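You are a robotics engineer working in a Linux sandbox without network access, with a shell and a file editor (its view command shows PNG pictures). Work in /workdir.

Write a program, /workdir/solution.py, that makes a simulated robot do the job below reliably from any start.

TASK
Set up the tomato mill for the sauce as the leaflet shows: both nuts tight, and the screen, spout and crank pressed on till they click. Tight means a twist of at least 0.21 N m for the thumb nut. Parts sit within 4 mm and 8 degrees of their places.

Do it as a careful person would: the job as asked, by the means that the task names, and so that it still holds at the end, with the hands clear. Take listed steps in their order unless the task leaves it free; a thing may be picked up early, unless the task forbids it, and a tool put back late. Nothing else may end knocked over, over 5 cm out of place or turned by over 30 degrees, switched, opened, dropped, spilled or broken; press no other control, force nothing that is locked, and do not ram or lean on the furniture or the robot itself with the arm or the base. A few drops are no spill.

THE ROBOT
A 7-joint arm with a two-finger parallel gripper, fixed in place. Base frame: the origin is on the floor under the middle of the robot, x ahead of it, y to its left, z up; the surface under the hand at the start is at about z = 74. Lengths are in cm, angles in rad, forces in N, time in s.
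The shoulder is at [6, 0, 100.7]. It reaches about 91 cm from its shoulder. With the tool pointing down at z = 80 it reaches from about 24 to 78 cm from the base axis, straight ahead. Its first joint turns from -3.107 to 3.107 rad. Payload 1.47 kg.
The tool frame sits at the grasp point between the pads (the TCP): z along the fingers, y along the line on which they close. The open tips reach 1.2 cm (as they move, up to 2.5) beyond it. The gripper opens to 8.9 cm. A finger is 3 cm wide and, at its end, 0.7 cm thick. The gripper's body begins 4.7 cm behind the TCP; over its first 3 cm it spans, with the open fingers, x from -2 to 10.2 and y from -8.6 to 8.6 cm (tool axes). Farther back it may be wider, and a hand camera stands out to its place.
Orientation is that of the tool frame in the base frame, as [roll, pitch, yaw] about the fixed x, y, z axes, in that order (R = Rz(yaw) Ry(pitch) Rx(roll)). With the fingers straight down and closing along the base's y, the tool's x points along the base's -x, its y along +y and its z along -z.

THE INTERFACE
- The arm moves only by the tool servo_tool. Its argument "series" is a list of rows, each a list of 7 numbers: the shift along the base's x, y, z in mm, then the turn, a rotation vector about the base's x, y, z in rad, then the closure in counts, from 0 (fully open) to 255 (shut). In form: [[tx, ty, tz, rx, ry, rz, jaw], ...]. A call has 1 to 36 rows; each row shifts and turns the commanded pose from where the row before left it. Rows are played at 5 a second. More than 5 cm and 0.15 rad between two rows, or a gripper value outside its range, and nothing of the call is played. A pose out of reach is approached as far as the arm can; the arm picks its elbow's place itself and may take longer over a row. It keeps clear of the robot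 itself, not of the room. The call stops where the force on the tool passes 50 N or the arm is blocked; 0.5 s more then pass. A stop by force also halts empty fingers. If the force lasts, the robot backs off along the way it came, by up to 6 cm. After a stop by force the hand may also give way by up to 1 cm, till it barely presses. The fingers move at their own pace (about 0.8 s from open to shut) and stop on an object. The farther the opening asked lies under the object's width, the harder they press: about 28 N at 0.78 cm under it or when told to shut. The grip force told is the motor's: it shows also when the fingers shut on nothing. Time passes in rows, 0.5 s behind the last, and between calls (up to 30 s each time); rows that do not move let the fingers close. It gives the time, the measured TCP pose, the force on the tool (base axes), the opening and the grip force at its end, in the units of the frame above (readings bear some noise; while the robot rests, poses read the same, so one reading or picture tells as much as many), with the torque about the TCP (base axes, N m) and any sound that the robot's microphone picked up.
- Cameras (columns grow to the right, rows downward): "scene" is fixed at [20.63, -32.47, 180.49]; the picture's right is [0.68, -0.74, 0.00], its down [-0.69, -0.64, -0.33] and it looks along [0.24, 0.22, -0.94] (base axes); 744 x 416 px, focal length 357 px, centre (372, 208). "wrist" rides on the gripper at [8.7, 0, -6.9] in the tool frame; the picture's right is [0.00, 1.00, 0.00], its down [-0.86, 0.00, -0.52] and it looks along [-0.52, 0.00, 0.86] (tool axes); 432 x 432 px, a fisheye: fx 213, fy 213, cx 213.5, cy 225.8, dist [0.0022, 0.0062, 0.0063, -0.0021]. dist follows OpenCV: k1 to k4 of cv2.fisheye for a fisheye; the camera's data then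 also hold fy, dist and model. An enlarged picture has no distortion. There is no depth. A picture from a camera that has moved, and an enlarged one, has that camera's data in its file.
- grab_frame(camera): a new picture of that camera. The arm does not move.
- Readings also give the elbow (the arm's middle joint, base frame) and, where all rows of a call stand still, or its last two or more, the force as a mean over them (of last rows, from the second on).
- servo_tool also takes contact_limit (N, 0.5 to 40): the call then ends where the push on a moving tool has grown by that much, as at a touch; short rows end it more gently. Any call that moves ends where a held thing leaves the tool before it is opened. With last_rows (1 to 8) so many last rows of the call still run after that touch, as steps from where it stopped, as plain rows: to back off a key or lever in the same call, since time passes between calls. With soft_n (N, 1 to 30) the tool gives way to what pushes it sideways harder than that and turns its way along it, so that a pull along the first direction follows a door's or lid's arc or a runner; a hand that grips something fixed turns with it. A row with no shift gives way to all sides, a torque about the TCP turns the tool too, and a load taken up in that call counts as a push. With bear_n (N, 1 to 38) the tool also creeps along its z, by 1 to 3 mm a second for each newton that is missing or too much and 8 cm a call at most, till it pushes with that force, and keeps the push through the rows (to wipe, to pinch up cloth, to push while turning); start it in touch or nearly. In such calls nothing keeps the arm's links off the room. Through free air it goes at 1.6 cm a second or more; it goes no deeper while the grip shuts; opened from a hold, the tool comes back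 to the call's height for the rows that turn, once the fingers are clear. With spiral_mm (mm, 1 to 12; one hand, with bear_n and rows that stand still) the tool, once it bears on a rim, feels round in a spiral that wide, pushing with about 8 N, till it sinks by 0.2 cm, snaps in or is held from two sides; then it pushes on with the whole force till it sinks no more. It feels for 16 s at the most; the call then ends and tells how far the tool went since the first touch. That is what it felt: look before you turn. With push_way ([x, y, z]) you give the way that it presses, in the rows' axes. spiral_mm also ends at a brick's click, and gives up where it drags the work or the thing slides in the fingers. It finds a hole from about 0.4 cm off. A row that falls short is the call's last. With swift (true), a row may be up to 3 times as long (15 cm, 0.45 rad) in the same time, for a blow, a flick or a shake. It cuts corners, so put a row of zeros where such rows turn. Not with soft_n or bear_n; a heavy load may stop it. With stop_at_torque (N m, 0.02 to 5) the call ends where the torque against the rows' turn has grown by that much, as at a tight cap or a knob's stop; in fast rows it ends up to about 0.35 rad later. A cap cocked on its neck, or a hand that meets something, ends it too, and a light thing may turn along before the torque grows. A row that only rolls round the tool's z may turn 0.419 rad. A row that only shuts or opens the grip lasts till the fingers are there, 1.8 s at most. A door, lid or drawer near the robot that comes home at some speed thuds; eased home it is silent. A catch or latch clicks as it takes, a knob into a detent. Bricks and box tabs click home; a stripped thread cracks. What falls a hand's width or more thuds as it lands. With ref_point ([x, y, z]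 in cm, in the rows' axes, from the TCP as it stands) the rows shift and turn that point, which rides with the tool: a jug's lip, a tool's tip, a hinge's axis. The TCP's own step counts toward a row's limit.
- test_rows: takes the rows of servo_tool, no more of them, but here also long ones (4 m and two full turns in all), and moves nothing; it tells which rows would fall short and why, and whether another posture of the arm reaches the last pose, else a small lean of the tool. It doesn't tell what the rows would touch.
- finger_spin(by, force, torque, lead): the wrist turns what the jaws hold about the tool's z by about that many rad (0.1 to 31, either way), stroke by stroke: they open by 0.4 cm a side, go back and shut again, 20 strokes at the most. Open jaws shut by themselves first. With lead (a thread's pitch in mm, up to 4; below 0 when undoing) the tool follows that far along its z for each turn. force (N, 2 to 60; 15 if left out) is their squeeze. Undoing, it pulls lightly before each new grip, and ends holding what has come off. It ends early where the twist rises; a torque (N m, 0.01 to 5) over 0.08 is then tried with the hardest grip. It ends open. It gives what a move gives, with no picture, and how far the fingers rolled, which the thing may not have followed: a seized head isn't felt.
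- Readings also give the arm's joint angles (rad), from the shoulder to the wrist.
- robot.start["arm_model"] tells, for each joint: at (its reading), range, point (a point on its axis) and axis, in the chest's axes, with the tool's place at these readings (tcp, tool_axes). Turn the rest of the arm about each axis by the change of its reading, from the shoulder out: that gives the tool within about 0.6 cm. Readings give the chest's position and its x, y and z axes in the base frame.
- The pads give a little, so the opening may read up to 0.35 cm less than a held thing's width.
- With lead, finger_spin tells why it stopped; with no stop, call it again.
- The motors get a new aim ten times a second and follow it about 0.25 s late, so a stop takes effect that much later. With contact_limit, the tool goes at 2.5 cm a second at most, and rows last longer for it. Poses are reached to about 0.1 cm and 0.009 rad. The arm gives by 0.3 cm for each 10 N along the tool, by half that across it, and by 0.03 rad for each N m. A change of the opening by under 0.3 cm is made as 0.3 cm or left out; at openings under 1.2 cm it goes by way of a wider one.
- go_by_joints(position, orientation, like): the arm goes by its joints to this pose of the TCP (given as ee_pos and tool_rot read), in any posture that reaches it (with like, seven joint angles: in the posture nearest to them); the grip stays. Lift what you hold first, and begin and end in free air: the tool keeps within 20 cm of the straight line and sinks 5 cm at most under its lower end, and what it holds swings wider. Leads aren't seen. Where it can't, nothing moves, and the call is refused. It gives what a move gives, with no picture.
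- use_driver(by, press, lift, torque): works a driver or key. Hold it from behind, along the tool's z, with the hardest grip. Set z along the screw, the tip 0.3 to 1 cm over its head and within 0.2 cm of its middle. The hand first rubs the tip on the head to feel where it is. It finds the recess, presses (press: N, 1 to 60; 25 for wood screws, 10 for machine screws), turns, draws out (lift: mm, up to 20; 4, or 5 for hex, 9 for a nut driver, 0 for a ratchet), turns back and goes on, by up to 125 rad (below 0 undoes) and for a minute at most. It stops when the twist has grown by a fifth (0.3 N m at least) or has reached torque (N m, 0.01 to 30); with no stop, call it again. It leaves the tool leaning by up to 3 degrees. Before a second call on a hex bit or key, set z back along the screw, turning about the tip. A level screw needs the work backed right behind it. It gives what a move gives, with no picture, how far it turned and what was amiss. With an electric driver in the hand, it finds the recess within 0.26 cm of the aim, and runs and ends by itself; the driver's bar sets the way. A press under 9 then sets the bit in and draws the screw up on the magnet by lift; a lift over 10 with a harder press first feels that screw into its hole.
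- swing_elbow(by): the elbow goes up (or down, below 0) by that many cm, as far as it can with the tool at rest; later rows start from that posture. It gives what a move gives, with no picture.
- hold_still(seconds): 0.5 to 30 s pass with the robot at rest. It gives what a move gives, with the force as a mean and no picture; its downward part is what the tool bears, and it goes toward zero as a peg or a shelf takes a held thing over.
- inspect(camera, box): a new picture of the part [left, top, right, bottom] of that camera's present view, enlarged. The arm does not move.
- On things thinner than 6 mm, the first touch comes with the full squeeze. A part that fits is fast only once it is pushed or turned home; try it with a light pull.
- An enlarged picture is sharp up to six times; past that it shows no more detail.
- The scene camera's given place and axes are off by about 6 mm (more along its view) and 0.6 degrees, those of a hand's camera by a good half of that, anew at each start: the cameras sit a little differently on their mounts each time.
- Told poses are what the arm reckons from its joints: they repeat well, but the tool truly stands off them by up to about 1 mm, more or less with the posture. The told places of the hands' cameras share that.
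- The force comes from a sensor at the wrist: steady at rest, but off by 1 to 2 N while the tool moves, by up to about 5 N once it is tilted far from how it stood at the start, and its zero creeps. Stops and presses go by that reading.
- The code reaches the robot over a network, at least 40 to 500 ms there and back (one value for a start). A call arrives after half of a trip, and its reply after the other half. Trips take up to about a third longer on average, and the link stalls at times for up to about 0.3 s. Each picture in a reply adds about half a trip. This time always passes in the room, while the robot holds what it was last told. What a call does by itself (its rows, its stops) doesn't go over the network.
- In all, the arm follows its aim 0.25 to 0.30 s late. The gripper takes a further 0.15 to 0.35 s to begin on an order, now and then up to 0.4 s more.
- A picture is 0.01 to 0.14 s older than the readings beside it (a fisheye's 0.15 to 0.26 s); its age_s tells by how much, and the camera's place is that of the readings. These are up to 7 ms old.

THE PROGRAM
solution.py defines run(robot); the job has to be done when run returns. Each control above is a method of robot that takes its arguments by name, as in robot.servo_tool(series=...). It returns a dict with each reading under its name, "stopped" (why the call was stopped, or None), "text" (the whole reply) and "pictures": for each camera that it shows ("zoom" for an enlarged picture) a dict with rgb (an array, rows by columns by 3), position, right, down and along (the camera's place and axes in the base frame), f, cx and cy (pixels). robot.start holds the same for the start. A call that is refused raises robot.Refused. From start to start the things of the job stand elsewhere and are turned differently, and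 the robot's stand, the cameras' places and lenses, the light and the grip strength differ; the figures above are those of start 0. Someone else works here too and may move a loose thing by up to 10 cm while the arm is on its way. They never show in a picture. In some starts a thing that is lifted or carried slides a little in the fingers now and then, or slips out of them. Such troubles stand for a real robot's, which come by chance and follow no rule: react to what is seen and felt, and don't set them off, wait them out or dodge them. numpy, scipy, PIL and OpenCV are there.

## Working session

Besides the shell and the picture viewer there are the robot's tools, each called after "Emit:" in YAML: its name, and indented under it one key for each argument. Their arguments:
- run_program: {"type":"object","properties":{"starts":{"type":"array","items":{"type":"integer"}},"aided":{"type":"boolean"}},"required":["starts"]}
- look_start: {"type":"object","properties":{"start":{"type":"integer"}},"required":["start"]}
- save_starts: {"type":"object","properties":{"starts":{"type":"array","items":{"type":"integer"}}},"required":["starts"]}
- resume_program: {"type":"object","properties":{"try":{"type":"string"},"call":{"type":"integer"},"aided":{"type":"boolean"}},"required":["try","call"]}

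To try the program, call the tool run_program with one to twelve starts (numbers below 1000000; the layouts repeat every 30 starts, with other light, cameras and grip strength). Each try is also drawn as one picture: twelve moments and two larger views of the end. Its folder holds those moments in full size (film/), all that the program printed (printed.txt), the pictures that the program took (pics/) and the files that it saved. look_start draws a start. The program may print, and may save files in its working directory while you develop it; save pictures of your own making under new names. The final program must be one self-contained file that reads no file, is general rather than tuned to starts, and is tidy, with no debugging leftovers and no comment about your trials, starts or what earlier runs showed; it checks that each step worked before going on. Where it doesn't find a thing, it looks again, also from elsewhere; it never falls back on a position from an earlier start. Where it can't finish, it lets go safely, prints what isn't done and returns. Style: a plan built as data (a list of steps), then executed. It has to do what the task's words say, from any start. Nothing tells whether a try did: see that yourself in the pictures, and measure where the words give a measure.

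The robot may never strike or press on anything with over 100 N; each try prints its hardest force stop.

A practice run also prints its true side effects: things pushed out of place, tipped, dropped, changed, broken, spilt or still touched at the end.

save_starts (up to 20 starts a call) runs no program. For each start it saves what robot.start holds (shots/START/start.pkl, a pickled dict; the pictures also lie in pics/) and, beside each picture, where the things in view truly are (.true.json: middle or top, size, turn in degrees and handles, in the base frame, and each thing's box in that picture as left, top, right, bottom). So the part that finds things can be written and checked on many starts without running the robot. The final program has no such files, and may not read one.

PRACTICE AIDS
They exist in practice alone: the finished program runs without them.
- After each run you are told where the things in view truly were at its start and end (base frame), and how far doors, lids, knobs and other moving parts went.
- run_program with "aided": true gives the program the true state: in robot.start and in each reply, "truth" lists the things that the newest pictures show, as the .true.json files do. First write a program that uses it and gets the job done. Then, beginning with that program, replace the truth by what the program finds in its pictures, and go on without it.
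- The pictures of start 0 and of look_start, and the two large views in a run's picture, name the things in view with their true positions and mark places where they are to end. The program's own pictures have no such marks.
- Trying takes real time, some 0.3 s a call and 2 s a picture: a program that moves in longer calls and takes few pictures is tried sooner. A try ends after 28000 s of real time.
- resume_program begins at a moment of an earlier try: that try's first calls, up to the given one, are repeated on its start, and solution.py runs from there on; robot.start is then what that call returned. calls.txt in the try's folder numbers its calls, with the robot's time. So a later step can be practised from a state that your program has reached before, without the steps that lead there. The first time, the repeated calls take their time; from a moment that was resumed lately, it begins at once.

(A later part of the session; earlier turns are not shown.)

```bash
cd /workdir; ls; ls runs/067_start125 | head -50; ls -la solution.py dev/final_066.py; wc -l dev/src/*
```

```text
dev
pics
runs
shots
solution.py
start0
calls.txt
film
film.png
fits
log.txt
pics
printed.txt
rummage564.pkl
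rummage586.pkl
rummage668.pkl
rummage706.pkl
rummage750.pkl
rummage788.pkl
rummage838.pkl
solution.py
state_0.pkl
state_1.pkl
state_10.pkl
state_11.pkl
state_2.pkl
state_3.pkl
state_4.pkl
state_5.pkl
state_6.pkl
state_7.pkl
state_8.pkl
state_9.pkl
state_r564.pkl
state_r586.pkl
state_r668.pkl
state_r706.pkl
state_r750.pkl
state_r788.pkl
state_r838.pkl
state_t507.pkl
state_t600.pkl
state_t619.pkl
state_t638.pkl
state_t676.pkl
state_t720.pkl
state_t758.pkl
state_t808.pkl
state_t846.pkl
state_t865.pkl
trouble506.jpg
trouble599.jpg
trouble618.jpg
trouble637.jpg
trouble675.jpg
trouble719.jpg
-rw-r--r-- 1 agent agent 102363 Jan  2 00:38 dev/final_066.py
-rw-r--r-- 1 agent agent 111922 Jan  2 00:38 solution.py
    19 dev/src/0_head.py
   201 dev/src/1_geom.py
   147 dev/src/2_models.py
   347 dev/src/3_see.py
   184 dev/src/4_arm.py
   173 dev/src/5_bench.py
   199 dev/src/6_survey.py
   114 dev/src/7_grip.py
   713 dev/src/8_work.py
   142 dev/src/9_dbg.py
  2239 total
```

```bash
cd /workdir; grep -n "" runs/067_start125/printed.txt | tail -80 | cut -c1-220
```

```text
1:pusher: the arm was stopped on its way: the held thing left the tool; the commanded pose is now the measured one
2:pusher: no grip on the pusher is in reach
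3:pusher: no grip on the pusher is in reach
4:pusher: no grip on the pusher is in reach
5:pusher: no grip on the pusher is in reach
6:pusher: no grip on the pusher is in reach
7:pusher: no grip on the pusher is in reach
8:pusher: no grip on the pusher is in reach
9:pusher: no grip on the pusher is in reach
10:pusher: no grip on the pusher is in reach
11:Stopped: the pusher could not be fitted. Not done: pusher.
```

```bash
cd /workdir; grep -n "pusher" runs/067_start125/log.txt | tail -60 | cut -c1-240
```

```text
526:== step pusher
531: fit104 pusher share 0.47 [60.29 23.77 73.96] yaw 0.1 moved [-0.08 -0.04 -0.02] [-0.12  0.23  0.01]  n1 first 0.47
533: fit105 pusher share 0.48 [60.29 23.77 73.95] yaw 0.1 moved [-0.    0.   -0.01] [ 0.03 -0.01  0.  ]  n1 first 0.48
551: fit106 pusher share 0.04 [58.91 21.99 74.97] yaw 0.2 moved [-1.48 -1.55  1.05] [-4.42 -2.02  0.07]  n2 first 0.02
558: fit107 pusher share 0.11 [75.4  -1.57 76.43] yaw -77.2 moved [-0.1   1.06 -0.02] [-0.11  5.43  1.75]  n2 first 0.11
563: fit108 pusher share 0.17 [68.17 25.39 76.17] yaw -75.1 moved [-0.56 -0.94 -0.27] [ 0.36 13.47 -3.08]  n2 first 0.17
568: fit109 pusher share 0.21 [71.49 13.3  77.57] yaw 135.3 moved [-0.12  1.12  1.12] [-0.29  7.    3.59]  n2 first 0.21
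573: fit110 pusher share 0.15 [57.17  4.28 78.39] yaw -162.2 moved [ 0.01 -1.66  1.95] [ 0.02 -0.74 -0.43]  n2 first 0.14
579: fit111 pusher share 0.20 [54.63 18.75 71.75] yaw 0.3 moved [-1.61  0.08 -2.13] [2.56 6.97 0.19]  n2 first 0.17
590:RUMMAGE pusher [59.52 17.57 77.  ] 284 [0.3  0.3  0.32 0.43]
591: fit112 pusher share 0.45 [44.91  9.11 81.01] yaw 51.6 moved [-8.45  3.19 32.08] [145.73 -40.96 -82.51]  n24 first 0.43
596: fit113 pusher share 0.14 [45.17 10.38 79.59] yaw 47.6 moved [ 1.16  0.58 -1.42] [ 1.1  -6.07 -5.04]  n2 first 0.14
599: fit114 pusher share 0.12 [72.85 26.76 91.74] yaw 24.8 moved [-2.27  0.93 -0.76] [11.9  -4.94 -7.02]  n2 first 0.10
610:RUMMAGE pusher [52.91  4.78 77.  ] 284 [0.34 0.35 0.35 0.37]
611: fit115 pusher share 0.44 [58.91 -6.24 91.64] yaw 144.8 moved [-1.86 11.89  5.05] [ 15.69  24.23 -39.55]  n24 first 0.39
616: fit116 pusher share 0.23 [58.6  -7.84 94.54] yaw 152.4 moved [-0.97  1.58  2.74] [-6.55 -1.02 10.97]  n2 first 0.20
621: fit117 pusher share 0.59 [53.16  5.29 92.09] yaw 110.0 moved [ 0.17 -0.16 -0.33] [-1.83 -6.11 -4.67]  n2 first 0.59
622:TROUBLE no grip on the pusher is in reach
634: fit118 pusher share 0.18 [53.05  4.34 90.39] yaw 44.8 moved [-0.22 -0.41  0.71] [-1.02  2.17 -0.01]  n8 first 0.18
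639: fit119 pusher share 0.55 [53.14  5.41 92.1 ] yaw 110.6 moved [ 0.12 -0.03  0.01] [-2.53  0.58  0.66]  n2 first 0.55
640:TROUBLE no grip on the pusher is in reach
652: fit120 pusher share 0.17 [53.11  4.41 90.64] yaw 44.8 moved [-0.11 -0.38  0.96] [-0.59  0.5  -0.07]  n8 first 0.16
657: fit121 pusher share 0.50 [53.    4.6  91.67] yaw 116.5 moved [-0.68  0.39 -0.36] [-7.14 10.13  6.63]  n2 first 0.39
658:TROUBLE no grip on the pusher is in reach
670: fit122 pusher share 0.17 [53.04  4.38 90.42] yaw 44.7 moved [-0.2  -0.37  0.74] [-0.64  1.54 -0.13]  n8 first 0.17
675: fit123 pusher share 0.61 [52.93  4.87 90.8 ] yaw 119.4 moved [ 0.29 -0.03 -0.88] [-3.6   5.23  3.84]  n2 first 0.60
686:RUMMAGE pusher [53.18  3.62 77.  ] 284 [0.36 0.36 0.37 0.38]
687: fit124 pusher share 0.48 [55.76 -6.66 80.26] yaw 85.9 moved [12.75  8.84  8.37] [  85.81 -145.95  -11.98]  n24 first 0.34
692: fit125 pusher share 0.57 [52.86  4.86 90.61] yaw -179.9 moved [ 0.31  0.06 -1.75] [3.54 0.9  2.35]  n2 first 0.57
693:TROUBLE no grip on the pusher is in reach
705: fit126 pusher share 0.18 [53.07  4.39 90.31] yaw 44.9 moved [-0.17 -0.39  0.63] [-1.08  1.57  0.03]  n8 first 0.18
710: fit127 pusher share 0.61 [52.89  4.86 90.81] yaw -170.1 moved [ 0.04 -0.33 -0.97] [1.92 3.91 3.27]  n2 first 0.61
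721:RUMMAGE pusher [53.12  3.46 77.  ] 284 [0.35 0.35 0.36 0.38]
722: fit128 pusher share 0.45 [53.15  4.95 92.35] yaw 105.2 moved [ 0.02 -0.6  -0.1 ] [ -2.58 -15.38 134.58]  n24 first 0.42
727: fit129 pusher share 0.59 [52.94  4.77 90.67] yaw 103.2 moved [-0.07  0.28 -1.68] [ 1.95 -2.88 -2.  ]  n2 first 0.56
732: fit130 pusher share 0.57 [52.87  4.81 90.66] yaw -31.8 moved [-0.19 -0.26 -1.71] [ 3.69  2.55 -3.36]  n2 first 0.57
733:TROUBLE no grip on the pusher is in reach
745: fit131 pusher share 0.16 [53.06  4.37 90.41] yaw 44.9 moved [-0.19 -0.39  0.73] [-0.76  1.19  0.03]  n8 first 0.16
750: fit132 pusher share 0.59 [52.87  4.88 90.7 ] yaw -17.4 moved [-0.22  0.28 -1.1 ] [-1.39 -3.78  1.98]  n2 first 0.59
761:RUMMAGE pusher [53.26  3.43 77.  ] 284 [0.34 0.35 0.37 0.38]
762: fit133 pusher share 0.48 [53.13  4.96 92.38] yaw 117.0 moved [-0.47 -1.2  -0.16] [ -4.27 -15.56 146.45]  n24 first 0.45
767: fit134 pusher share 0.58 [52.91  4.85 90.68] yaw 116.8 moved [ 0.    0.24 -1.7 ] [ 2.61 -0.38 -0.1 ]  n2 first 0.58
768:TROUBLE no grip on the pusher is in reach
780: fit135 pusher share 0.18 [52.99  4.33 90.32] yaw 44.9 moved [-0.27 -0.37  0.64] [-1.08  2.89  0.05]  n8 first 0.18
785: fit136 pusher share 0.62 [52.89  4.87 90.77] yaw 128.0 moved [ 0.29 -0.12 -0.9 ] [-3.18  2.41  3.65]  n2 first 0.61
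796:RUMMAGE pusher [53.13  3.34 77.  ] 284 [0.34 0.34 0.35 0.4 ]
797: fit137 pusher share 0.44 [53.13  4.94 92.37] yaw -29.7 moved [ 0.32  0.08 -0.05] [-6.44  2.97  1.43]  n24 first 0.44
802: fit138 pusher share 0.59 [52.92  4.79 90.65] yaw -31.2 moved [-0.1  -0.23 -1.72] [ 0.08  3.24 -1.44]  n2 first 0.59
807: fit139 pusher share 0.58 [52.86  4.85 90.65] yaw 116.8 moved [ 0.09  0.26 -1.72] [2.47 1.37 1.38]  n2 first 0.58
812: fit140 pusher share 0.58 [52.93  4.85 90.7 ] yaw -10.5 moved [-0.2  -0.07 -1.68] [-3.62  2.51  2.06]  n2 first 0.58
813:TROUBLE no grip on the pusher is in reach
825: fit141 pusher share 0.17 [53.05  4.38 90.49] yaw 44.8 moved [-0.19 -0.38  0.81] [-0.76  1.41 -0.03]  n8 first 0.17
830: fit142 pusher share 0.62 [52.96  4.88 90.85] yaw -20.0 moved [-0.2  0.3 -0.8] [-2.33 -7.42  2.93]  n2 first 0.61
841:RUMMAGE pusher [53.07  3.85 77.  ] 284 [0.36 0.36 0.37 0.4 ]
842: fit143 pusher share 0.47 [53.08  5.04 92.4 ] yaw -28.6 moved [ 0.11  0.46 -0.02] [-11.59  -0.67   2.77]  n24 first 0.47
847: fit144 pusher share 0.56 [52.84  4.92 90.77] yaw -26.5 moved [-0.14 -0.21 -1.62] [ 0.79 -4.18  2.1 ]  n2 first 0.52
848:TROUBLE no grip on the pusher is in reach
860: fit145 pusher share 0.17 [53.09  4.36 90.28] yaw 44.8 moved [-0.17 -0.42  0.6 ] [-1.37  0.52 -0.06]  n8 first 0.17
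865: fit146 pusher share 0.66 [52.99  4.78 90.83] yaw -33.0 moved [ 0.12 -0.07 -0.41] [ 1.54 -0.83 -0.77]  n2 first 0.66
866:TROUBLE no grip on the pusher is in reach
```

View /workdir/runs/067_start125/film.png

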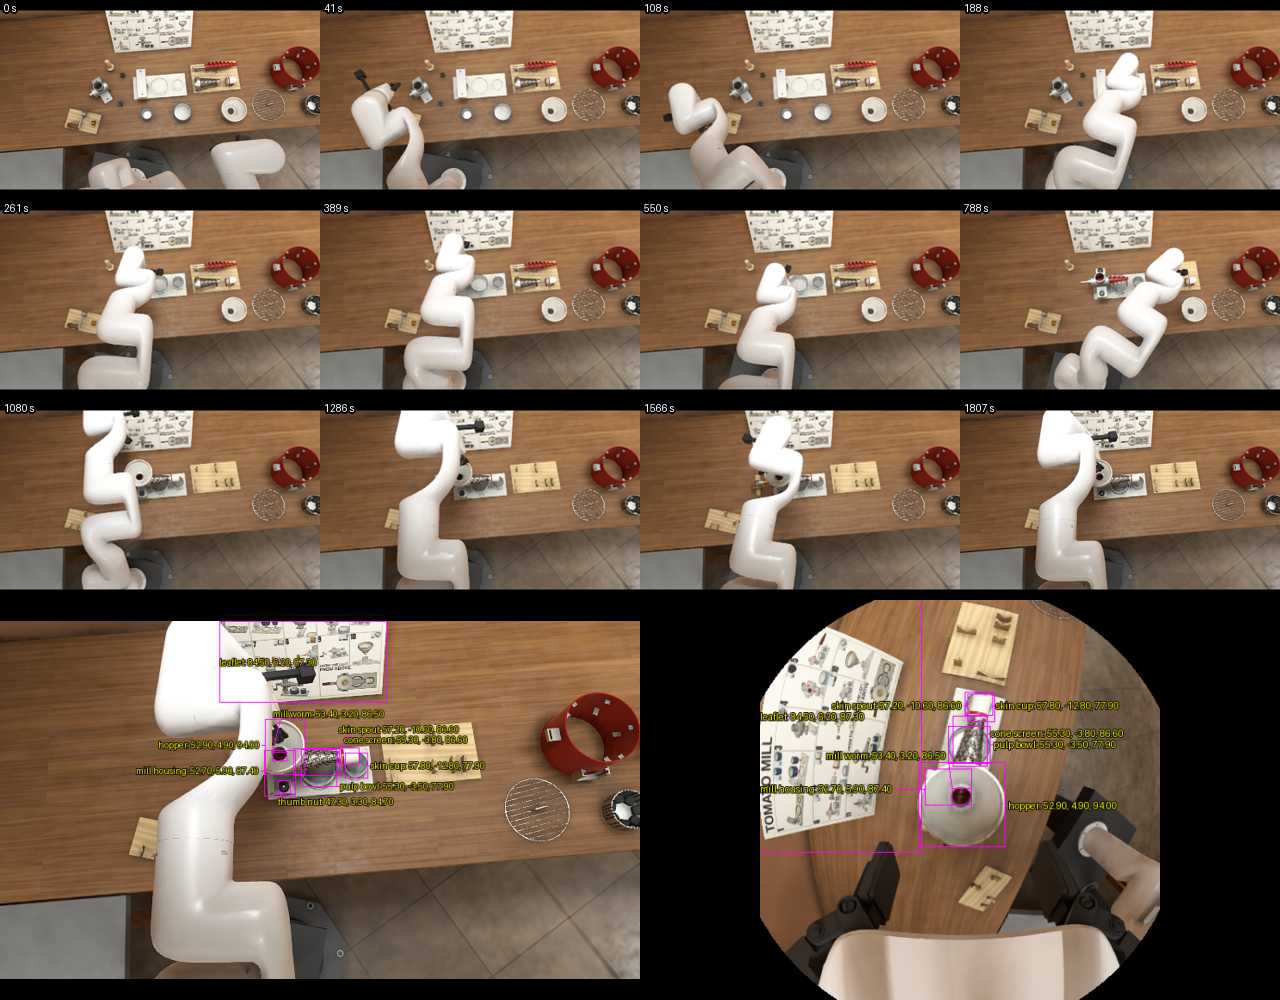

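```bash
cd /workdir/dev; cat src/8_work.py | sed -n 1,380p
```

```text
# ---------------------------------------------------------------- the work

STROKE, NUT_OPENING, TIGHT = 0.92, 3.55, 0.31
HARDEST_PUSH, PUSH_IN_GRIP, BRAKE = 42.0, 18.0, 16.0
LET_FALL, BENT_ELBOW = 0.45, 1.1


@dataclass(eq=False)
class Step:
    """Puts a part at `seat` in its parent's frame, along `way`, from `run` cm off; at `sight` cm it is aimed afresh.
    The fingers take it on till `stop` cm from the seat and must get it `within` so many, then press with `push`.
    What is left to do then is for `finish`. A part that `locks` has to click or get tight."""
    part: str
    parent: str
    seat: tuple
    way: np.ndarray
    run: float
    sight: float
    stop: float = -0.4
    within: float = 0.25
    push: float = 0.0
    finish: object = None
    locks: bool = False


class Handler:
    """Picks a step's part up, measures it and lays it down.
    `drift` is how the mill is seen to stand off its place from the present stance."""

    def __init__(self, bench, step):
        self.bench, self.arm, self.camera, self.step = bench, bench.arm, bench.camera, step
        self.name, self.kind = step.part, kind_of(step.part)
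        self.drift, self.stances = np.eye(4), {}

    def fail(self, words):
        raise Trouble(words.format(self.name), self.name)

    @property
    def seat(self):
        return self.drift @ self.bench.poses[self.step.parent] @ frame(self.step.seat)

    @property
    def way(self):
        return self.seat[:3, :3] @ self.step.way

    @property
    def part(self):
        if self.bench.held == self.name:
            return self.arm.tool @ self.bench.in_hand
        return self.drift @ self.bench.poses[self.name]

    @property
    def left(self):
        """How far the part still is from its seat, along the way."""
        return (self.seat[:3, 3] - self.part[:3, 3]) @ self.way

    @property
    def astray(self):
        """How far the part is off the line that leads to its seat."""
        return np.linalg.norm(cross(self.seat[:3, 3] - self.part[:3, 3], self.way))

    @property
    def at_mill(self):
        return self.step.parent in self.bench.mill and self.astray < 2 and -1 < self.left < self.step.run

    def points(self, kind, pose):
        return carry(pose, SKINS[kind][::3])

    def lined_up(self, pose, target):
        """The target pose, spun about the part's own axis so as to be nearest to `pose`."""
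        if self.kind not in SPINS:
            return target
        have, want = pose[:3, :3] @ SPINS[self.kind], target[:3, :3] @ SPINS[self.kind]
        tilt = unit(cross(have, want) + 1e-12) * np.arccos(np.clip(have @ want, -1, 1))
        return frame(target[:3, 3], turn(tilt) @ pose[:3, :3])

    def tools_for(self, pose, in_hand):
        """The tool poses that hold the part in that pose or in one as good."""
        return [spin @ inverse(in_hand) for spin in spins_of(self.kind, pose, in_hand[2, :3])]

    def placing(self, in_hand, width, cloud):
        """The best stance for seating the part as it lies in the hand."""
        step, bench = self.step, self.bench
        distances = step.run, step.sight, step.stop if step.push else max(step.stop, 0)
        paths = [[shifted(tool, -self.way * distance) for distance in distances]
                 for tool in self.tools_for(self.seat, in_hand)]
        mark = self.seat[:3, 3] - self.way
        return best_stance(bench, paths, width + 0.8, cloud,
                           drawback=lambda path: 2.0 * (self.kind == "nut" and bench.hides(mark, path[1])))

    def seating(self, grip):
        """The best stance for seating the part in that grip, with the loose parts left aside."""
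        if grip not in self.stances:
            cloud = self.bench.cloud([self.name, *self.bench.loose])
            self.stances[grip] = self.placing(inverse(grip.tool), grip.width, cloud)
        return self.stances[grip]

    def lays(self, in_hand, width, look):
        """Whether the part, held so, can be let go in that way on the bare table or just over it."""
        return any(lean_of(tool) < 1.08 and hand_room(tool, width, np.empty((0, 3))) > 0.08
                   for tool in self.tools_for(shifted(look.rest, (TABLE + LET_FALL) * EZ), in_hand))

    def choose(self, pose, look=None, graze=0.0):
        """The best grip for picking the part up from that pose and seating it, or else laying it down in the given way,
        with the stance for picking."""
        best, least = None, np.inf
        cloud = np.vstack([self.bench.cloud([self.name]), carry(pose, SKINS[self.kind])])
        for grip in sorted(GRIPS[self.kind], key=lambda grip: grip.cost):
            paths = (approach(tool) for tool in self.tools_for(pose, inverse(grip.tool)) if not self.bench.shuns(tool))
            pick = best_stance(self.bench, paths, grip.opening, cloud, least - grip.cost, graze=graze)
            if pick and (self.lays(inverse(grip.tool), grip.opening, look) if look else self.seating(grip)):
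                cost = grip.cost + pick.cost + (0.0 if look else self.seating(grip).cost)
                if cost < least:
                    best, least = (grip, pick), cost
        return best

    def handy(self, pose):
        """Whether the part can be taken from that pose, with room to spare, for seating it;
        if it lies in a way that never allows that, for laying it down in a more usual one."""
        looks, cloud = LOOKS[self.kind], self.bench.cloud([self.name])
        rank = np.argmax([pose[2, :3] @ look.rest[2, :3] for look in looks])
        fitting = (grip for grip in GRIPS[self.kind] if self.lays(inverse(grip.tool), grip.opening, looks[rank]))
        direct = self.step.parent in self.bench.mill and any(map(self.seating, fitting))
        choices = (self.choose(pose, look) for look in ([None] if direct else looks[:max(rank, 1)]))
        return any(min(hand_room(tool, grip.opening, cloud, floor=0) for tool in stance.path) > 1.5
                   for grip, stance in filter(None, choices))

    def blocks(self, grip, name, pose, room=1.2):
        """Whether the hand or the part, on their way to the seat, would come near that other thing in that pose."""
        points, path = self.points(kind_of(name), pose), self.seating(grip).path
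        tree = cKDTree(points)
        return any(hand_room(tool, grip.opening, points) < room
                   or tree.query(self.points(self.kind, tool @ inverse(grip.tool)))[0].min() < room
                   for tool in (*path, shifted(path[0], 4 * EZ), backed(path[-1], 4)))

    def pick(self):
        """Takes the part in a grip for seating it. What is in the way is set aside; a part that cannot be reached
        in such a grip is first laid down where it can."""
        bench = self.bench
        if self.name not in bench.poses:
            self.fail("the {} has been lost sight of")
        for _ in range(4):
            choice = self.choose(bench.poses[self.name])
            if not choice:
                self.move(self.handy)
                continue
            blockers = [name for name in bench.loose
                        if name != self.name and self.blocks(choice[0], name, bench.poses[name])]
            if not blockers:
                return self.take(*choice)
            Handler(bench, STEPS[blockers[0]]).move(lambda pose: not self.blocks(choice[0], blockers[0], pose, 3.0))
        self.fail("the way for the {} cannot be cleared")

    def spot(self):
        """Measures the part where it lies; one that has been moved may lie less evenly."""
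        bench, pose = self.bench, self.bench.poses[self.name]
        uneven = np.array([0.04, 0.01, 0.01]) * (3 if self.name in bench.moved else 1)
        match = bench.matches(self.name, [pose], [self.camera.zoom(self.points(self.kind, pose), 1.2)],
                              (0.5, 0.5, *uneven, 0.04), (0.6, 0.35, 0.2, 0.1, 0.06))[0]
        if match.share < 0.36:
            self.fail("the {} is not where it was")
        bench.poses[self.name] = match.pose

    def grasp(self, grip, stance):
        bench, arm = self.bench, self.arm
        bench.open_up(grip.opening, stance.path[:2])
        bench.travel(stance.path[0], stance.postures[0])
        arm.rest()
        tool = stance.path[-1]
        for stand_off in (4.5, 0.0):
            self.spot()
            tool = self.lined_up(tool @ inverse(grip.tool), bench.poses[self.name]) @ grip.tool
            if not stand_off:
                arm.jaws(grip.opening)
            free = arm.line(backed(tool, stand_off), 0.5, contact_limit=5)
            if not free and np.linalg.norm((arm.tool - tool)[:3, 3]) > 0.3:
                bench.bumps.append(tool)
                self.fail("the hand met something on its way to the {}")
        arm.jaws(0)
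        if abs(arm.width - grip.width) > 0.5:
            self.fail("the {} is not between the fingers")
        bench.held, bench.held_width, bench.in_hand = self.name, grip.width, inverse(arm.tool) @ bench.poses[self.name]
        bench.moved.add(self.name)
        bench.mill.discard(self.name)
        arm.slipped = False

    def take(self, grip, stance):
        """Grasps the part and lifts it, or draws it off the mill."""
        bench, arm = self.bench, self.arm
        mounted = self.name in bench.mill
        self.grasp(grip, stance)
        tool = arm.aim
        out = (self.left - self.step.run) * self.way if mounted else 6 * unit(EZ - tool[:3, 2])
        if not arm.line(shifted(tool, out), 0.5, contact_limit=15) and bench.holding:
            arm.line(tool, 0.5, contact_limit=4)
            bench.held = None
            self.fail("the {} did not come along")
        self.feel()

    def feel(self):
        if not self.bench.holding:
            self.fail("the {} has slipped out of the fingers")

    def measure_held(self):
        """Finds the part in the fingers, where it may have slid down or swung. Tells how far that has taken it
        off its line, which is without end if it is not seen."""
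        bench, tool, before = self.bench, self.arm.tool, self.points(self.kind, self.part)
        self.feel()
        picture, screens = self.camera.zoom(before, 1.0), bench.bodies([self.name])
        pads = tool @ frame((0, 0, 1.2), turn(EY * np.arctan2(-tool[2, 0], -tool[2, 2])))
        small = self.kind in ("nut", "bush")
        slack = (0.05, 0.1, 0.2, 0.01, 0.02, 0.01) if small else (0.2, 0.1, 0.2, 0.01, 0.06, 0.01)

        def match(pose):
            return fit(bench.group(self.name), pose, [picture], slack, pads, (0.4, 0.25, 0.15, 0.08, 0.06), screens)

        best = match(self.part)
        for good, aside, count in ((0.66, (0,), 4), (0.45, (-0.6, 0, 0.6), 7)):
            if best.share < good:
                moves = product(aside, np.arange(count) * 0.45, (0,) if small else (0, 0.12, -0.12))
                guesses = (pads @ frame((x, 0, z), turn(EY * swing)) @ inverse(pads) @ self.part
                           for x, z, swing in moves)
                best = max(best, match(max(map(match, guesses), key=share_of).pose), key=share_of)
        if best.share < 0.4:
            return np.inf
        bench.in_hand = inverse(tool) @ best.pose
        return np.linalg.norm(np.cross(self.points(self.kind, self.part) - before, self.way), axis=1).max()

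    def move(self, suits):
        """Takes the part to a free place; from a tight spot, with a grip that may brush what lies beside it."""
        choices = (self.choose(self.bench.poses[self.name], look, graze)
                   for graze, look in product((0.0, 0.3), LOOKS[self.kind]))
        self.take(*next(filter(None, choices), None) or self.fail("no grip on the {} is in reach"))
        self.lay_down(suits)

    def free_places(self, suits):
        """Ways and poses on the bare table that suit the held part, the nearest first, each with the stance for it."""
        bench, arm = self.bench, self.arm
        cloud = bench.cloud([self.name])
        tree, shoulder = cKDTree(cloud[:, :2]), arm.chain.shoulder
        places = sorted(patch(shoulder, 68, 4.0),
                        key=lambda place: apart(place, self.part[:3, 3]) + 2 * abs(apart(place, shoulder) - 48))
        looks = [look for look in LOOKS[self.kind] if self.lays(bench.in_hand, arm.width + 1, look)]
        for look, place in product(looks, places):
            for yaw in np.arange(12 if look.yaws > 1 else 1) * np.pi / 6:
                pose, usual = (upright(*place[:2], TABLE, yaw) @ way.rest for way in (look, LOOKS[self.kind][0]))
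                outline = np.vstack([self.points(self.kind, pose), self.points(self.kind, usual)])[::4]
                berth = 3 if look.tint else 4.5
                if (not bench.in_area(outline, berth + 3).all()
                        or tree.query(outline[:, :2], distance_upper_bound=berth)[0].min() < berth):
                    continue
                tools = self.tools_for(shifted(pose, LET_FALL * EZ), bench.in_hand)
                stance = best_stance(bench, map(approach, tools), arm.width + 1, cloud, 8.0)
                if stance and stance.postures[0][3] > BENT_ELBOW and (not look.tint or suits(pose)):
                    yield look, pose, stance
                    break

    def lay_down(self, suits):
        """Lays the held part on a free place, one that suits if there is any."""
        bench, arm = self.bench, self.arm
        for look, pose, stance in islice(chain(self.free_places(suits), self.free_places(lambda pose: True)), 0, 9, 3):
            try:
                bench.travel(stance.path[0], stance.postures[0])
            except NoWay:
                continue
            arm.rest()
            self.measure_held()
            tool = self.lined_up(self.part, pose) @ inverse(bench.in_hand)
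            if arm.line(shifted(tool, 3 * EZ), 0.5, contact_limit=4):
                arm.line(shifted(tool, -0.4 * EZ), 0.2, contact_limit=3)
            self.feel()
            if self.part[2, 3] - pose[2, 3] < 1.2:
                laid = frame((*self.part[:2, 3], pose[2, 3]), pose[:3, :3])
                bench.poses[self.name], bench.held = self.lined_up(self.part, laid), None
                log('PARKED', self.name, pose_str(pose))  #DBG
                self.open_and_withdraw()
                return None if look.tint else self.find()
            arm.line(stance.path[0])
        self.fail("there is no free place for the {}")

    def open_and_withdraw(self):
        self.arm.jaws(self.arm.width + 1.0)
        self.withdraw()

    def withdraw(self):
        arm = self.arm
        arm.line(backed(arm.aim, 4.0), 1.0)
        if arm.chain.solve(backed(arm.aim, 4.0), arm.joints) is not None:
            arm.line(backed(arm.aim, 4.0))

    def back_out(self):
        """Takes the held part off the mill, if it has got there."""
        if self.at_mill:
            self.arm.line(shifted(self.arm.aim, (self.left - self.step.run) * self.way), 0.5, contact_limit=25)

    def recover(self):
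        """Frees the hand after a trouble and finds out where the part is now."""
        bench = self.bench
        if bench.holding:
            self.back_out()
            return self.lay_down(self.handy)
        place = middle_of(self.name, self.part) if bench.held else None
        bench.held = None
        self.open_and_withdraw()
        self.find(place)

    def find(self, place=None):
        bench = self.bench
        line = [shifted(self.seat, -distance * self.way) for distance in np.arange(0, self.step.run, 1.2)]
        bench.mill.discard(self.name)
        bench.open_up(self.arm.width)
        look_again(bench, self.name, place, line if self.step.parent in bench.mill else ())
        if self.at_mill:
            bench.mill.add(self.name)


class Fitter(Handler):
    """Carries out one step."""

    def __init__(self, bench, step):
        super().__init__(bench, step)
        self.idle, self.heard, self.tight = np.zeros(3), len(bench.arm.clicks), False

    @property
    def push(self):
        return (self.idle - self.arm.force) @ self.way

    @property
    def clicks(self):
        return self.arm.clicks[self.heard:]

    @property
    def locked(self):
        return self.tight or any(self.clicks[-1:])

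    @property
    def in_place(self):
        askew = angle_between(self.part, self.lined_up(self.part, self.seat))
        return max(abs(self.left), self.astray) < 0.3 and askew < 0.13

    @property
    def done(self):
        return self.in_place and (self.locked or not self.step.locks)

    def attempt(self):
        """Does what is still to do. A part that does not go home is taken off for a fresh start,
        unless it has clicked."""
        if self.name not in self.bench.mill:
            if self.kind == "crank" and self.name in self.bench.moved:
                Fitter(self.bench, STEPS["bush"]).review()
                Fitter(self.bench, STEPS["worm"]).draw_back()
            self.pick()
            self.bring()
            self.put()
        elif self.step.push and not self.done:
            self.straighten()
            self.put()
        if not self.done and self.step.finish and self.astray < 0.8:
            self.step.finish(self)
            self.check()
        if not self.done:
            if not (self.tight or any(self.clicks)):
                self.move(self.handy)
            self.fail("the {} did not go home")
        if any(step.parent == self.name for step in PLAN):
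            self.book_level()

    def book_level(self):
        """The seat fixes the part's height and tilt more exactly than a picture tells them."""
        level = upright(*self.part[:2, 3], self.seat[2, 3], heading(self.part))
        self.bench.poses[self.name] = self.lined_up(self.part, level)

    def review(self):
        """Looks once more whether the part is still in its place."""
        bench, middle = self.bench, middle_of(self.name, self.seat)
        views = (bench.vantage(middle, distance, bench.azimuth(middle) + side, -0.1)
                 for distance, side in product((28, 34), (2.4, -2.4, 1.2, -1.2)))
        if self.name in bench.mill and bench.visit(views):
            self.check()
        if not self.in_place:
```

```bash
cd /workdir; sed -n 545,600p runs/067_start125/log.txt | cut -c1-200; ls runs/067_start125/pics | tail -60 | tr '\n' ' '; ls runs/067_start125/film; python3 - <<'E'
import glob,json,os
for f in sorted(glob.glob('/workdir/runs/067_start125/*.json')): print(f)
E
```

```text
  #510 servo t1030 r1402 [0.02 0.07 4.  ]  [ 59.57  17.75 118.77] F [-0.3  0.4 -0.1] T [-0.09 -0.06  0.02] w 1.090 0.200  
  #511 servo t1032 r1403 [0. 0. 0.]  [ 59.55  17.73 118.7 ] F [-0.2  0.2  0.5] T [-0.06 -0.04  0.02] w 8.880 0.000  mean force: [-0.28, 0.28, 0.34]
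  #512 go_by t1035 r1405   [60.76 26.44 99.98] F [-0.5  0.2  1. ] T [-0.08 -0.08  0.01] w 8.880 0.100 [ 0.31  0.39  0.07  1.47  0.22  1.21 -1.31] 
  #513 hold_ t1036 r1405  {'seconds': 0.5} [60.78 26.44 99.99] F [-0.4  0.2  0.8] T [-0.07 -0.06  0.02] w 8.880 0.000  mean force: [-0.42, 0.13, 0.93]
  #515 go_by t1040 r1409   [61.78 21.54 99.96] F [-0.1  0.3 -0.2] T [-0.07 -0.02  0.02] w 8.880 0.100 [ 0.5   0.35 -0.06  1.53 -0.23  1.19  1.31] 
  #516 hold_ t1041 r1409  {'seconds': 0.5} [61.78 21.54 99.97] F [-0.2  0.4 -0.3] T [-0.08 -0.04  0.02] w 8.880 0.100  mean force: [-0.14, 0.35, -0.28]
 fit106 pusher share 0.04 [58.91 21.99 74.97] yaw 0.2 moved [-1.48 -1.55  1.05] [-4.42 -2.02  0.07]  n2 first 0.02
  #518 go_by t1046 r1413   [58.94 14.96 99.43] F [ 0.2 -0.4  1.2] T [-0.05  0.05  0.05] w 8.880 0.100 [ 0.11  0.07  0.03  2.    0.55  0.86 -1.29] 
  #519 hold_ t1047 r1414  {'seconds': 0.5} [58.95 14.99 99.45] F [ 0.2 -0.4  1.2] T [-0.04  0.06  0.05] w 8.880 0.000  mean force: [0.14, -0.4, 1.13]
  #521 go_by t1053 r1422   [74.85  4.8  97.27] F [0.1 0.2 1.2] T [-0.09  0.02  0.03] w 8.880 0.000 [-0.02  0.78  0.01  0.94  0.23  1.35 -1.28] 
  #522 hold_ t1054 r1422  {'seconds': 0.5} [74.85  4.83 97.29] F [-0.1  0.2  1. ] T [-0.08 -0.01  0.03] w 8.880 0.000  mean force: [-0.01, 0.2, 1.12]
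  #524 go_by t1058 r1425   [73.98 -0.11 97.34] F [-0.1  0.1  0. ] T [-0.04 -0.02  0.02] w 8.880 0.200 [ 0.11  0.71 -0.06  1.05 -0.2   1.3   1.28] 
  #525 hold_ t1059 r1426  {'seconds': 0.5} [73.97 -0.12 97.31] F [-0.1  0.1 -0.2] T [-0.04 -0.02  0.03] w 8.880 0.000  mean force: [-0.05, 0.13, -0.11]
 fit107 pusher share 0.11 [75.4  -1.57 76.43] yaw -77.2 moved [-0.1   1.06 -0.02] [-0.11  5.43  1.75]  n2 first 0.11
  #527 go_by t1064 r1430   [69.17 23.93 97.33] F [0.1 0.2 0.5] T [-0.07  0.01  0.03] w 8.880 0.200 [ 0.26  0.69  0.03  1.07  0.22  1.3  -1.29] 
  #528 hold_ t1065 r1430  {'seconds': 0.5} [69.18 23.93 97.33] F [0.1 0.2 0.6] T [-0.06  0.01  0.03] w 8.880 0.100  mean force: [0.09, 0.18, 0.59]
  #530 go_by t1069 r1433   [69.75 19.01 97.37] F [0.1 0.1 0.1] T [-0.03  0.02  0.02] w 8.880 0.000 [ 0.41  0.63 -0.06  1.17 -0.21  1.25  1.29] 
  #531 hold_ t1070 r1434  {'seconds': 0.5} [69.74 18.98 97.35] F [0.  0.  0.1] T [-0.02 -0.01  0.02] w 8.880 0.000  mean force: [0.06, 0.06, 0.09]
 fit108 pusher share 0.17 [68.17 25.39 76.17] yaw -75.1 moved [-0.56 -0.94 -0.27] [ 0.36 13.47 -3.08]  n2 first 0.17
  #533 go_by t1075 r1438   [70.32 19.95 97.35] F [0.2 0.  0.9] T [-0.05  0.02  0.03] w 8.880 0.000 [ 0.17  0.68  0.08  1.1   0.2   1.28 -1.28] 
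  #534 hold_ t1076 r1438  {'seconds': 0.5} [70.32 19.94 97.34] F [0.2 0.  1. ] T [-0.05  0.02  0.03] w 8.880 0.100  mean force: [0.13, 0.0, 1.02]
  #536 go_by t1080 r1441   [70.59 14.94 97.34] F [-0.1  0.2  0.2] T [-0.04  0.    0.02] w 8.880 0.100 [ 0.33  0.62 -0.04  1.19 -0.22  1.25  1.3 ] 
  #537 hold_ t1081 r1442  {'seconds': 0.5} [70.6  14.94 97.34] F [0.2 0.1 0. ] T [-0.03  0.03  0.02] w 8.880 0.000  mean force: [0.16, 0.13, -0.04]
 fit109 pusher share 0.21 [71.49 13.3  77.57] yaw 135.3 moved [-0.12  1.12  1.12] [-0.29  7.    3.59]  n2 first 0.21
  #539 go_by t1086 r1446   [ 63.9    8.17 103.06] F [0.  0.2 1. ] T [-0.08  0.01  0.02] w 8.880 0.000 [-0.    0.29  0.07  1.52  0.22  1.25 -1.28] 
  #540 hold_ t1087 r1447  {'seconds': 0.5} [ 63.9    8.17 103.09] F [0.1 0.1 1. ] T [-0.07  0.02  0.03] w 8.880 0.200  mean force: [0.12, 0.11, 1.12]
  #542 go_by t1091 r1450   [ 63.38  -0.07 103.  ] F [-0.3  0.2 -0.1] T [-0.05 -0.04  0.03] w 8.880 0.000 [ 0.14  0.25 -0.06  1.58 -0.23  1.23  1.28] 
  #543 hold_ t1092 r1450  {'seconds': 0.5} [ 63.36  -0.06 103.05] F [0.3 0.4 0.2] T [-0.08  0.04  0.01] w 8.880 0.200  mean force: [0.16, 0.32, 0.12]
 fit110 pusher share 0.15 [57.17  4.28 78.39] yaw -162.2 moved [ 0.01 -1.66  1.95] [ 0.02 -0.74 -0.43]  n2 first 0.14
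  #545 go_by t1097 r1454   [56.85 21.26 99.93] F [0.  0.2 1.2] T [-0.09  0.    0.03] w 8.880 0.100 [ 0.22  0.19  0.09  1.75  0.24  1.14 -1.34] 
  #546 hold_ t1098 r1455  {'seconds': 0.5} [56.85 21.25 99.94] F [0.  0.2 1.2] T [-0.08  0.    0.03] w 8.880 0.100  mean force: [0.07, 0.15, 1.13]
  #548 go_by t1101 r1457   [51.2  22.3  96.24] F [0.3 0.4 0.1] T [-0.07  0.05  0.01] w 8.880 0.100 [ 0.52  0.17  0.05  1.86 -0.3   1.2   0.35] 
  #549 go_by t1104 r1459   [49.85 25.01 98.23] F [ 0.6 -0.4 -0.6] T [-0.02  0.01  0.01] w 8.880 0.000 [ 0.79  0.15  0.06  1.97 -0.85  1.28  2.05] 
  #550 hold_ t1105 r1459  {'seconds': 0.5} [49.86 24.98 98.21] F [ 0.3 -0.2 -0.8] T [-0.05 -0.02  0.01] w 8.880 0.000  mean force: [0.34, -0.15, -0.72]
 fit111 pusher share 0.20 [54.63 18.75 71.75] yaw 0.3 moved [-1.61  0.08 -2.13] [2.56 6.97 0.19]  n2 first 0.17
  #552 go_by t1109 r1463   [ 56.35  15.87 102.2 ] F [0.5 0.1 0.8] T [-0.06  0.11  0.02] w 8.880 0.100 [ 0.32 -0.17 -0.01  2.28  0.02  0.49 -0.03] 
  #553 hold_ t1110 r1464  {'seconds': 0.5} [ 56.35  15.9  102.29] F [0.1 0.1 0.6] T [-0.04  0.06  0.02] w 8.880 0.100  mean force: [0.13, 0.05, 0.51]
  #555 go_by t1113 r1466   [ 60.33  21.34 102.27] F [0.1 0.3 0.9] T [-0.08  0.01  0.03] w 8.880 0.100 [ 0.27  0.29  0.01  1.54  0.24  1.23 -1.3 ] 
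  #556 hold_ t1114 r1467  {'seconds': 0.5} [ 60.31  21.34 102.25] F [0.1 0.1 0.9] T [-0.07  0.01  0.03] w 8.880 0.000  mean force: [0.08, 0.2, 0.98]
  #558 go_by t1118 r1470   [ 61.49  14.23 102.22] F [-0.1  0.1 -0.2] T [-0.04 -0.03  0.03] w 8.880 0.100 [ 0.36  0.25 -0.03  1.61 -0.24  1.21  1.3 ] 
  #559 hold_ t1119 r1470  {'seconds': 0.5} [ 61.49  14.25 102.2 ] F [ 0.   0.3 -0.2] T [-0.06  0.    0.02] w 8.880 0.100  mean force: [-0.01, 0.21, -0.13]
  #561 go_by t1122 r1473   [ 57.32  17.67 101.45] F [0.2 0.1 0.4] T [-0.04  0.03  0.02] w 8.880 0.000 [ 0.36  0.22  0.01  1.63 -0.09  1.29 -0.52] 
  #562 go_by t1125 r1474   [ 52.97  21.23 101.45] F [-0.3  0.4  0.4] T [-0.07 -0.06  0.02] w 8.880 0.000 [ 0.3   0.18  0.1   1.67  0.05  1.36 -2.33] 
  #563 hold_ t1126 r1475  {'seconds': 0.5} [ 52.96  21.24 101.44] F [-0.4  0.4  0.4] T [-0.08 -0.07  0.02] w 8.880 0.000  mean force: [-0.37, 0.43, 0.43]
== state r564 at call 564
RUMMAGE pusher [59.52 17.57 77.  ] 284 [0.3  0.3  0.32 0.43]
 fit112 pusher share 0.45 [44.91  9.11 81.01] yaw 51.6 moved [-8.45  3.19 32.08] [145.73 -40.96 -82.51]  n24 first 0.43
  #565 go_by t1159 r1568   [ 47.78  13.82 105.89] F [0.  0.3 0.9] T [-0.08  0.    0.02] w 8.880 0.000 [ 0.19 -0.2   0.01  2.03  0.25  1.25 -1.34] 
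  #566 hold_ t1160 r1569  {'seconds': 0.5} [ 47.79  13.83 105.89] F [0.  0.2 0.8] T [-0.07  0.    0.01] w 8.880 0.000  mean force: [0.03, 0.23, 0.9]
  #568 go_by t1164 r1572   [ 48.06   8.84 105.93] F [ 0.   0.2 -0.1] T [-0.05 -0.01  0.02] w 8.880 0.000 [ 0.28 -0.24  0.04  2.06 -0.24  1.25  1.32] 
  #569 hold_ t1165 r1573  {'seconds': 0.5} [ 48.06   8.84 105.91] F [ 0.2  0.2 -0.2] T [-0.05  0.02  0.01] w 8.880 0.000  mean force: [0.09, 0.28, -0.09]
 fit113 pusher share 0.14 [45.17 10.38 79.59] yaw 47.6 moved [ 1.16  0.58 -1.42] [ 1.1  -6.07 -5.04]  n2 first 0.14
  #571 go_by t1168 r1576   [ 71.41  25.06 109.3 ] F [ 0.1 -0.2  0.6] T [0.   0.05 0.04] w 8.880 0.100 [ 0.36  0.37  0.01  1.41  0.    0.81 -0.01] 
  #572 hold_ t1169 r1576  {'seconds': 0.5} [ 71.37  25.05 109.34] F [ 0.1 -0.1  0.8] T [-0.02  0.06  0.03] w 8.880 0.100  mean force: [0.14, -0.05, 0.73]
 fit114 pusher share 0.12 [72.85 26.76 91.74] yaw 24.8 moved [-2.27  0.93 -0.76] [11.9  -4.94 -7.02]  n2 first 0.10
  #574 go_by t1172 r1579   [ 49.38   3.78 102.24] F [0.2 0.4 0.3] T [-0.06  0.04 -0.01] w 8.880 0.000 [ 0.09 -0.5  -0.01  2.57  0.02  0.53 -0.03] 
823_zoom.json 823_zoom.png 826_zoom.json 826_zoom.png 829_zoom.json 829_zoom.png 832_zoom.json 832_zoom.png 835_zoom.json 835_zoom.png 838_zoom.json 838_zoom.png 842_zoom.json 842_zoom.png 846_zoom.json 846_zoom.png 849_zoom.json 849_zoom.png 852_zoom.json 852_zoom.png 855_zoom.json 855_zoom.png 858_zoom.json 858_zoom.png 861_zoom.json 861_zoom.png 863_wrist.json 863_wrist.png 871_zoom.json 871_zoom.png 874_zoom.json 874_zoom.png 877_zoom.json 877_zoom.png 880_zoom.json 880_zoom.png 883_zoom.json 883_zoom.png 886_zoom.json 886_zoom.png 889_zoom.json 889_zoom.png 893_zoom.json 893_zoom.png 897_zoom.json 897_zoom.png 900_zoom.json 900_zoom.png 902_wrist.json 902_wrist.png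 910_zoom.json 910_zoom.png 913_zoom.json 913_zoom.png 916_zoom.json 916_zoom.png 919_zoom.json 919_zoom.png 921_wrist.json 921_wrist.png 00_0s.png
01_41s.png
02_108s.png
03_188s.png
04_261s.png
05_389s.png
06_550s.png
07_788s.png
08_1080s.png
09_1286s.png
10_1566s.png
11_1807s.png
```

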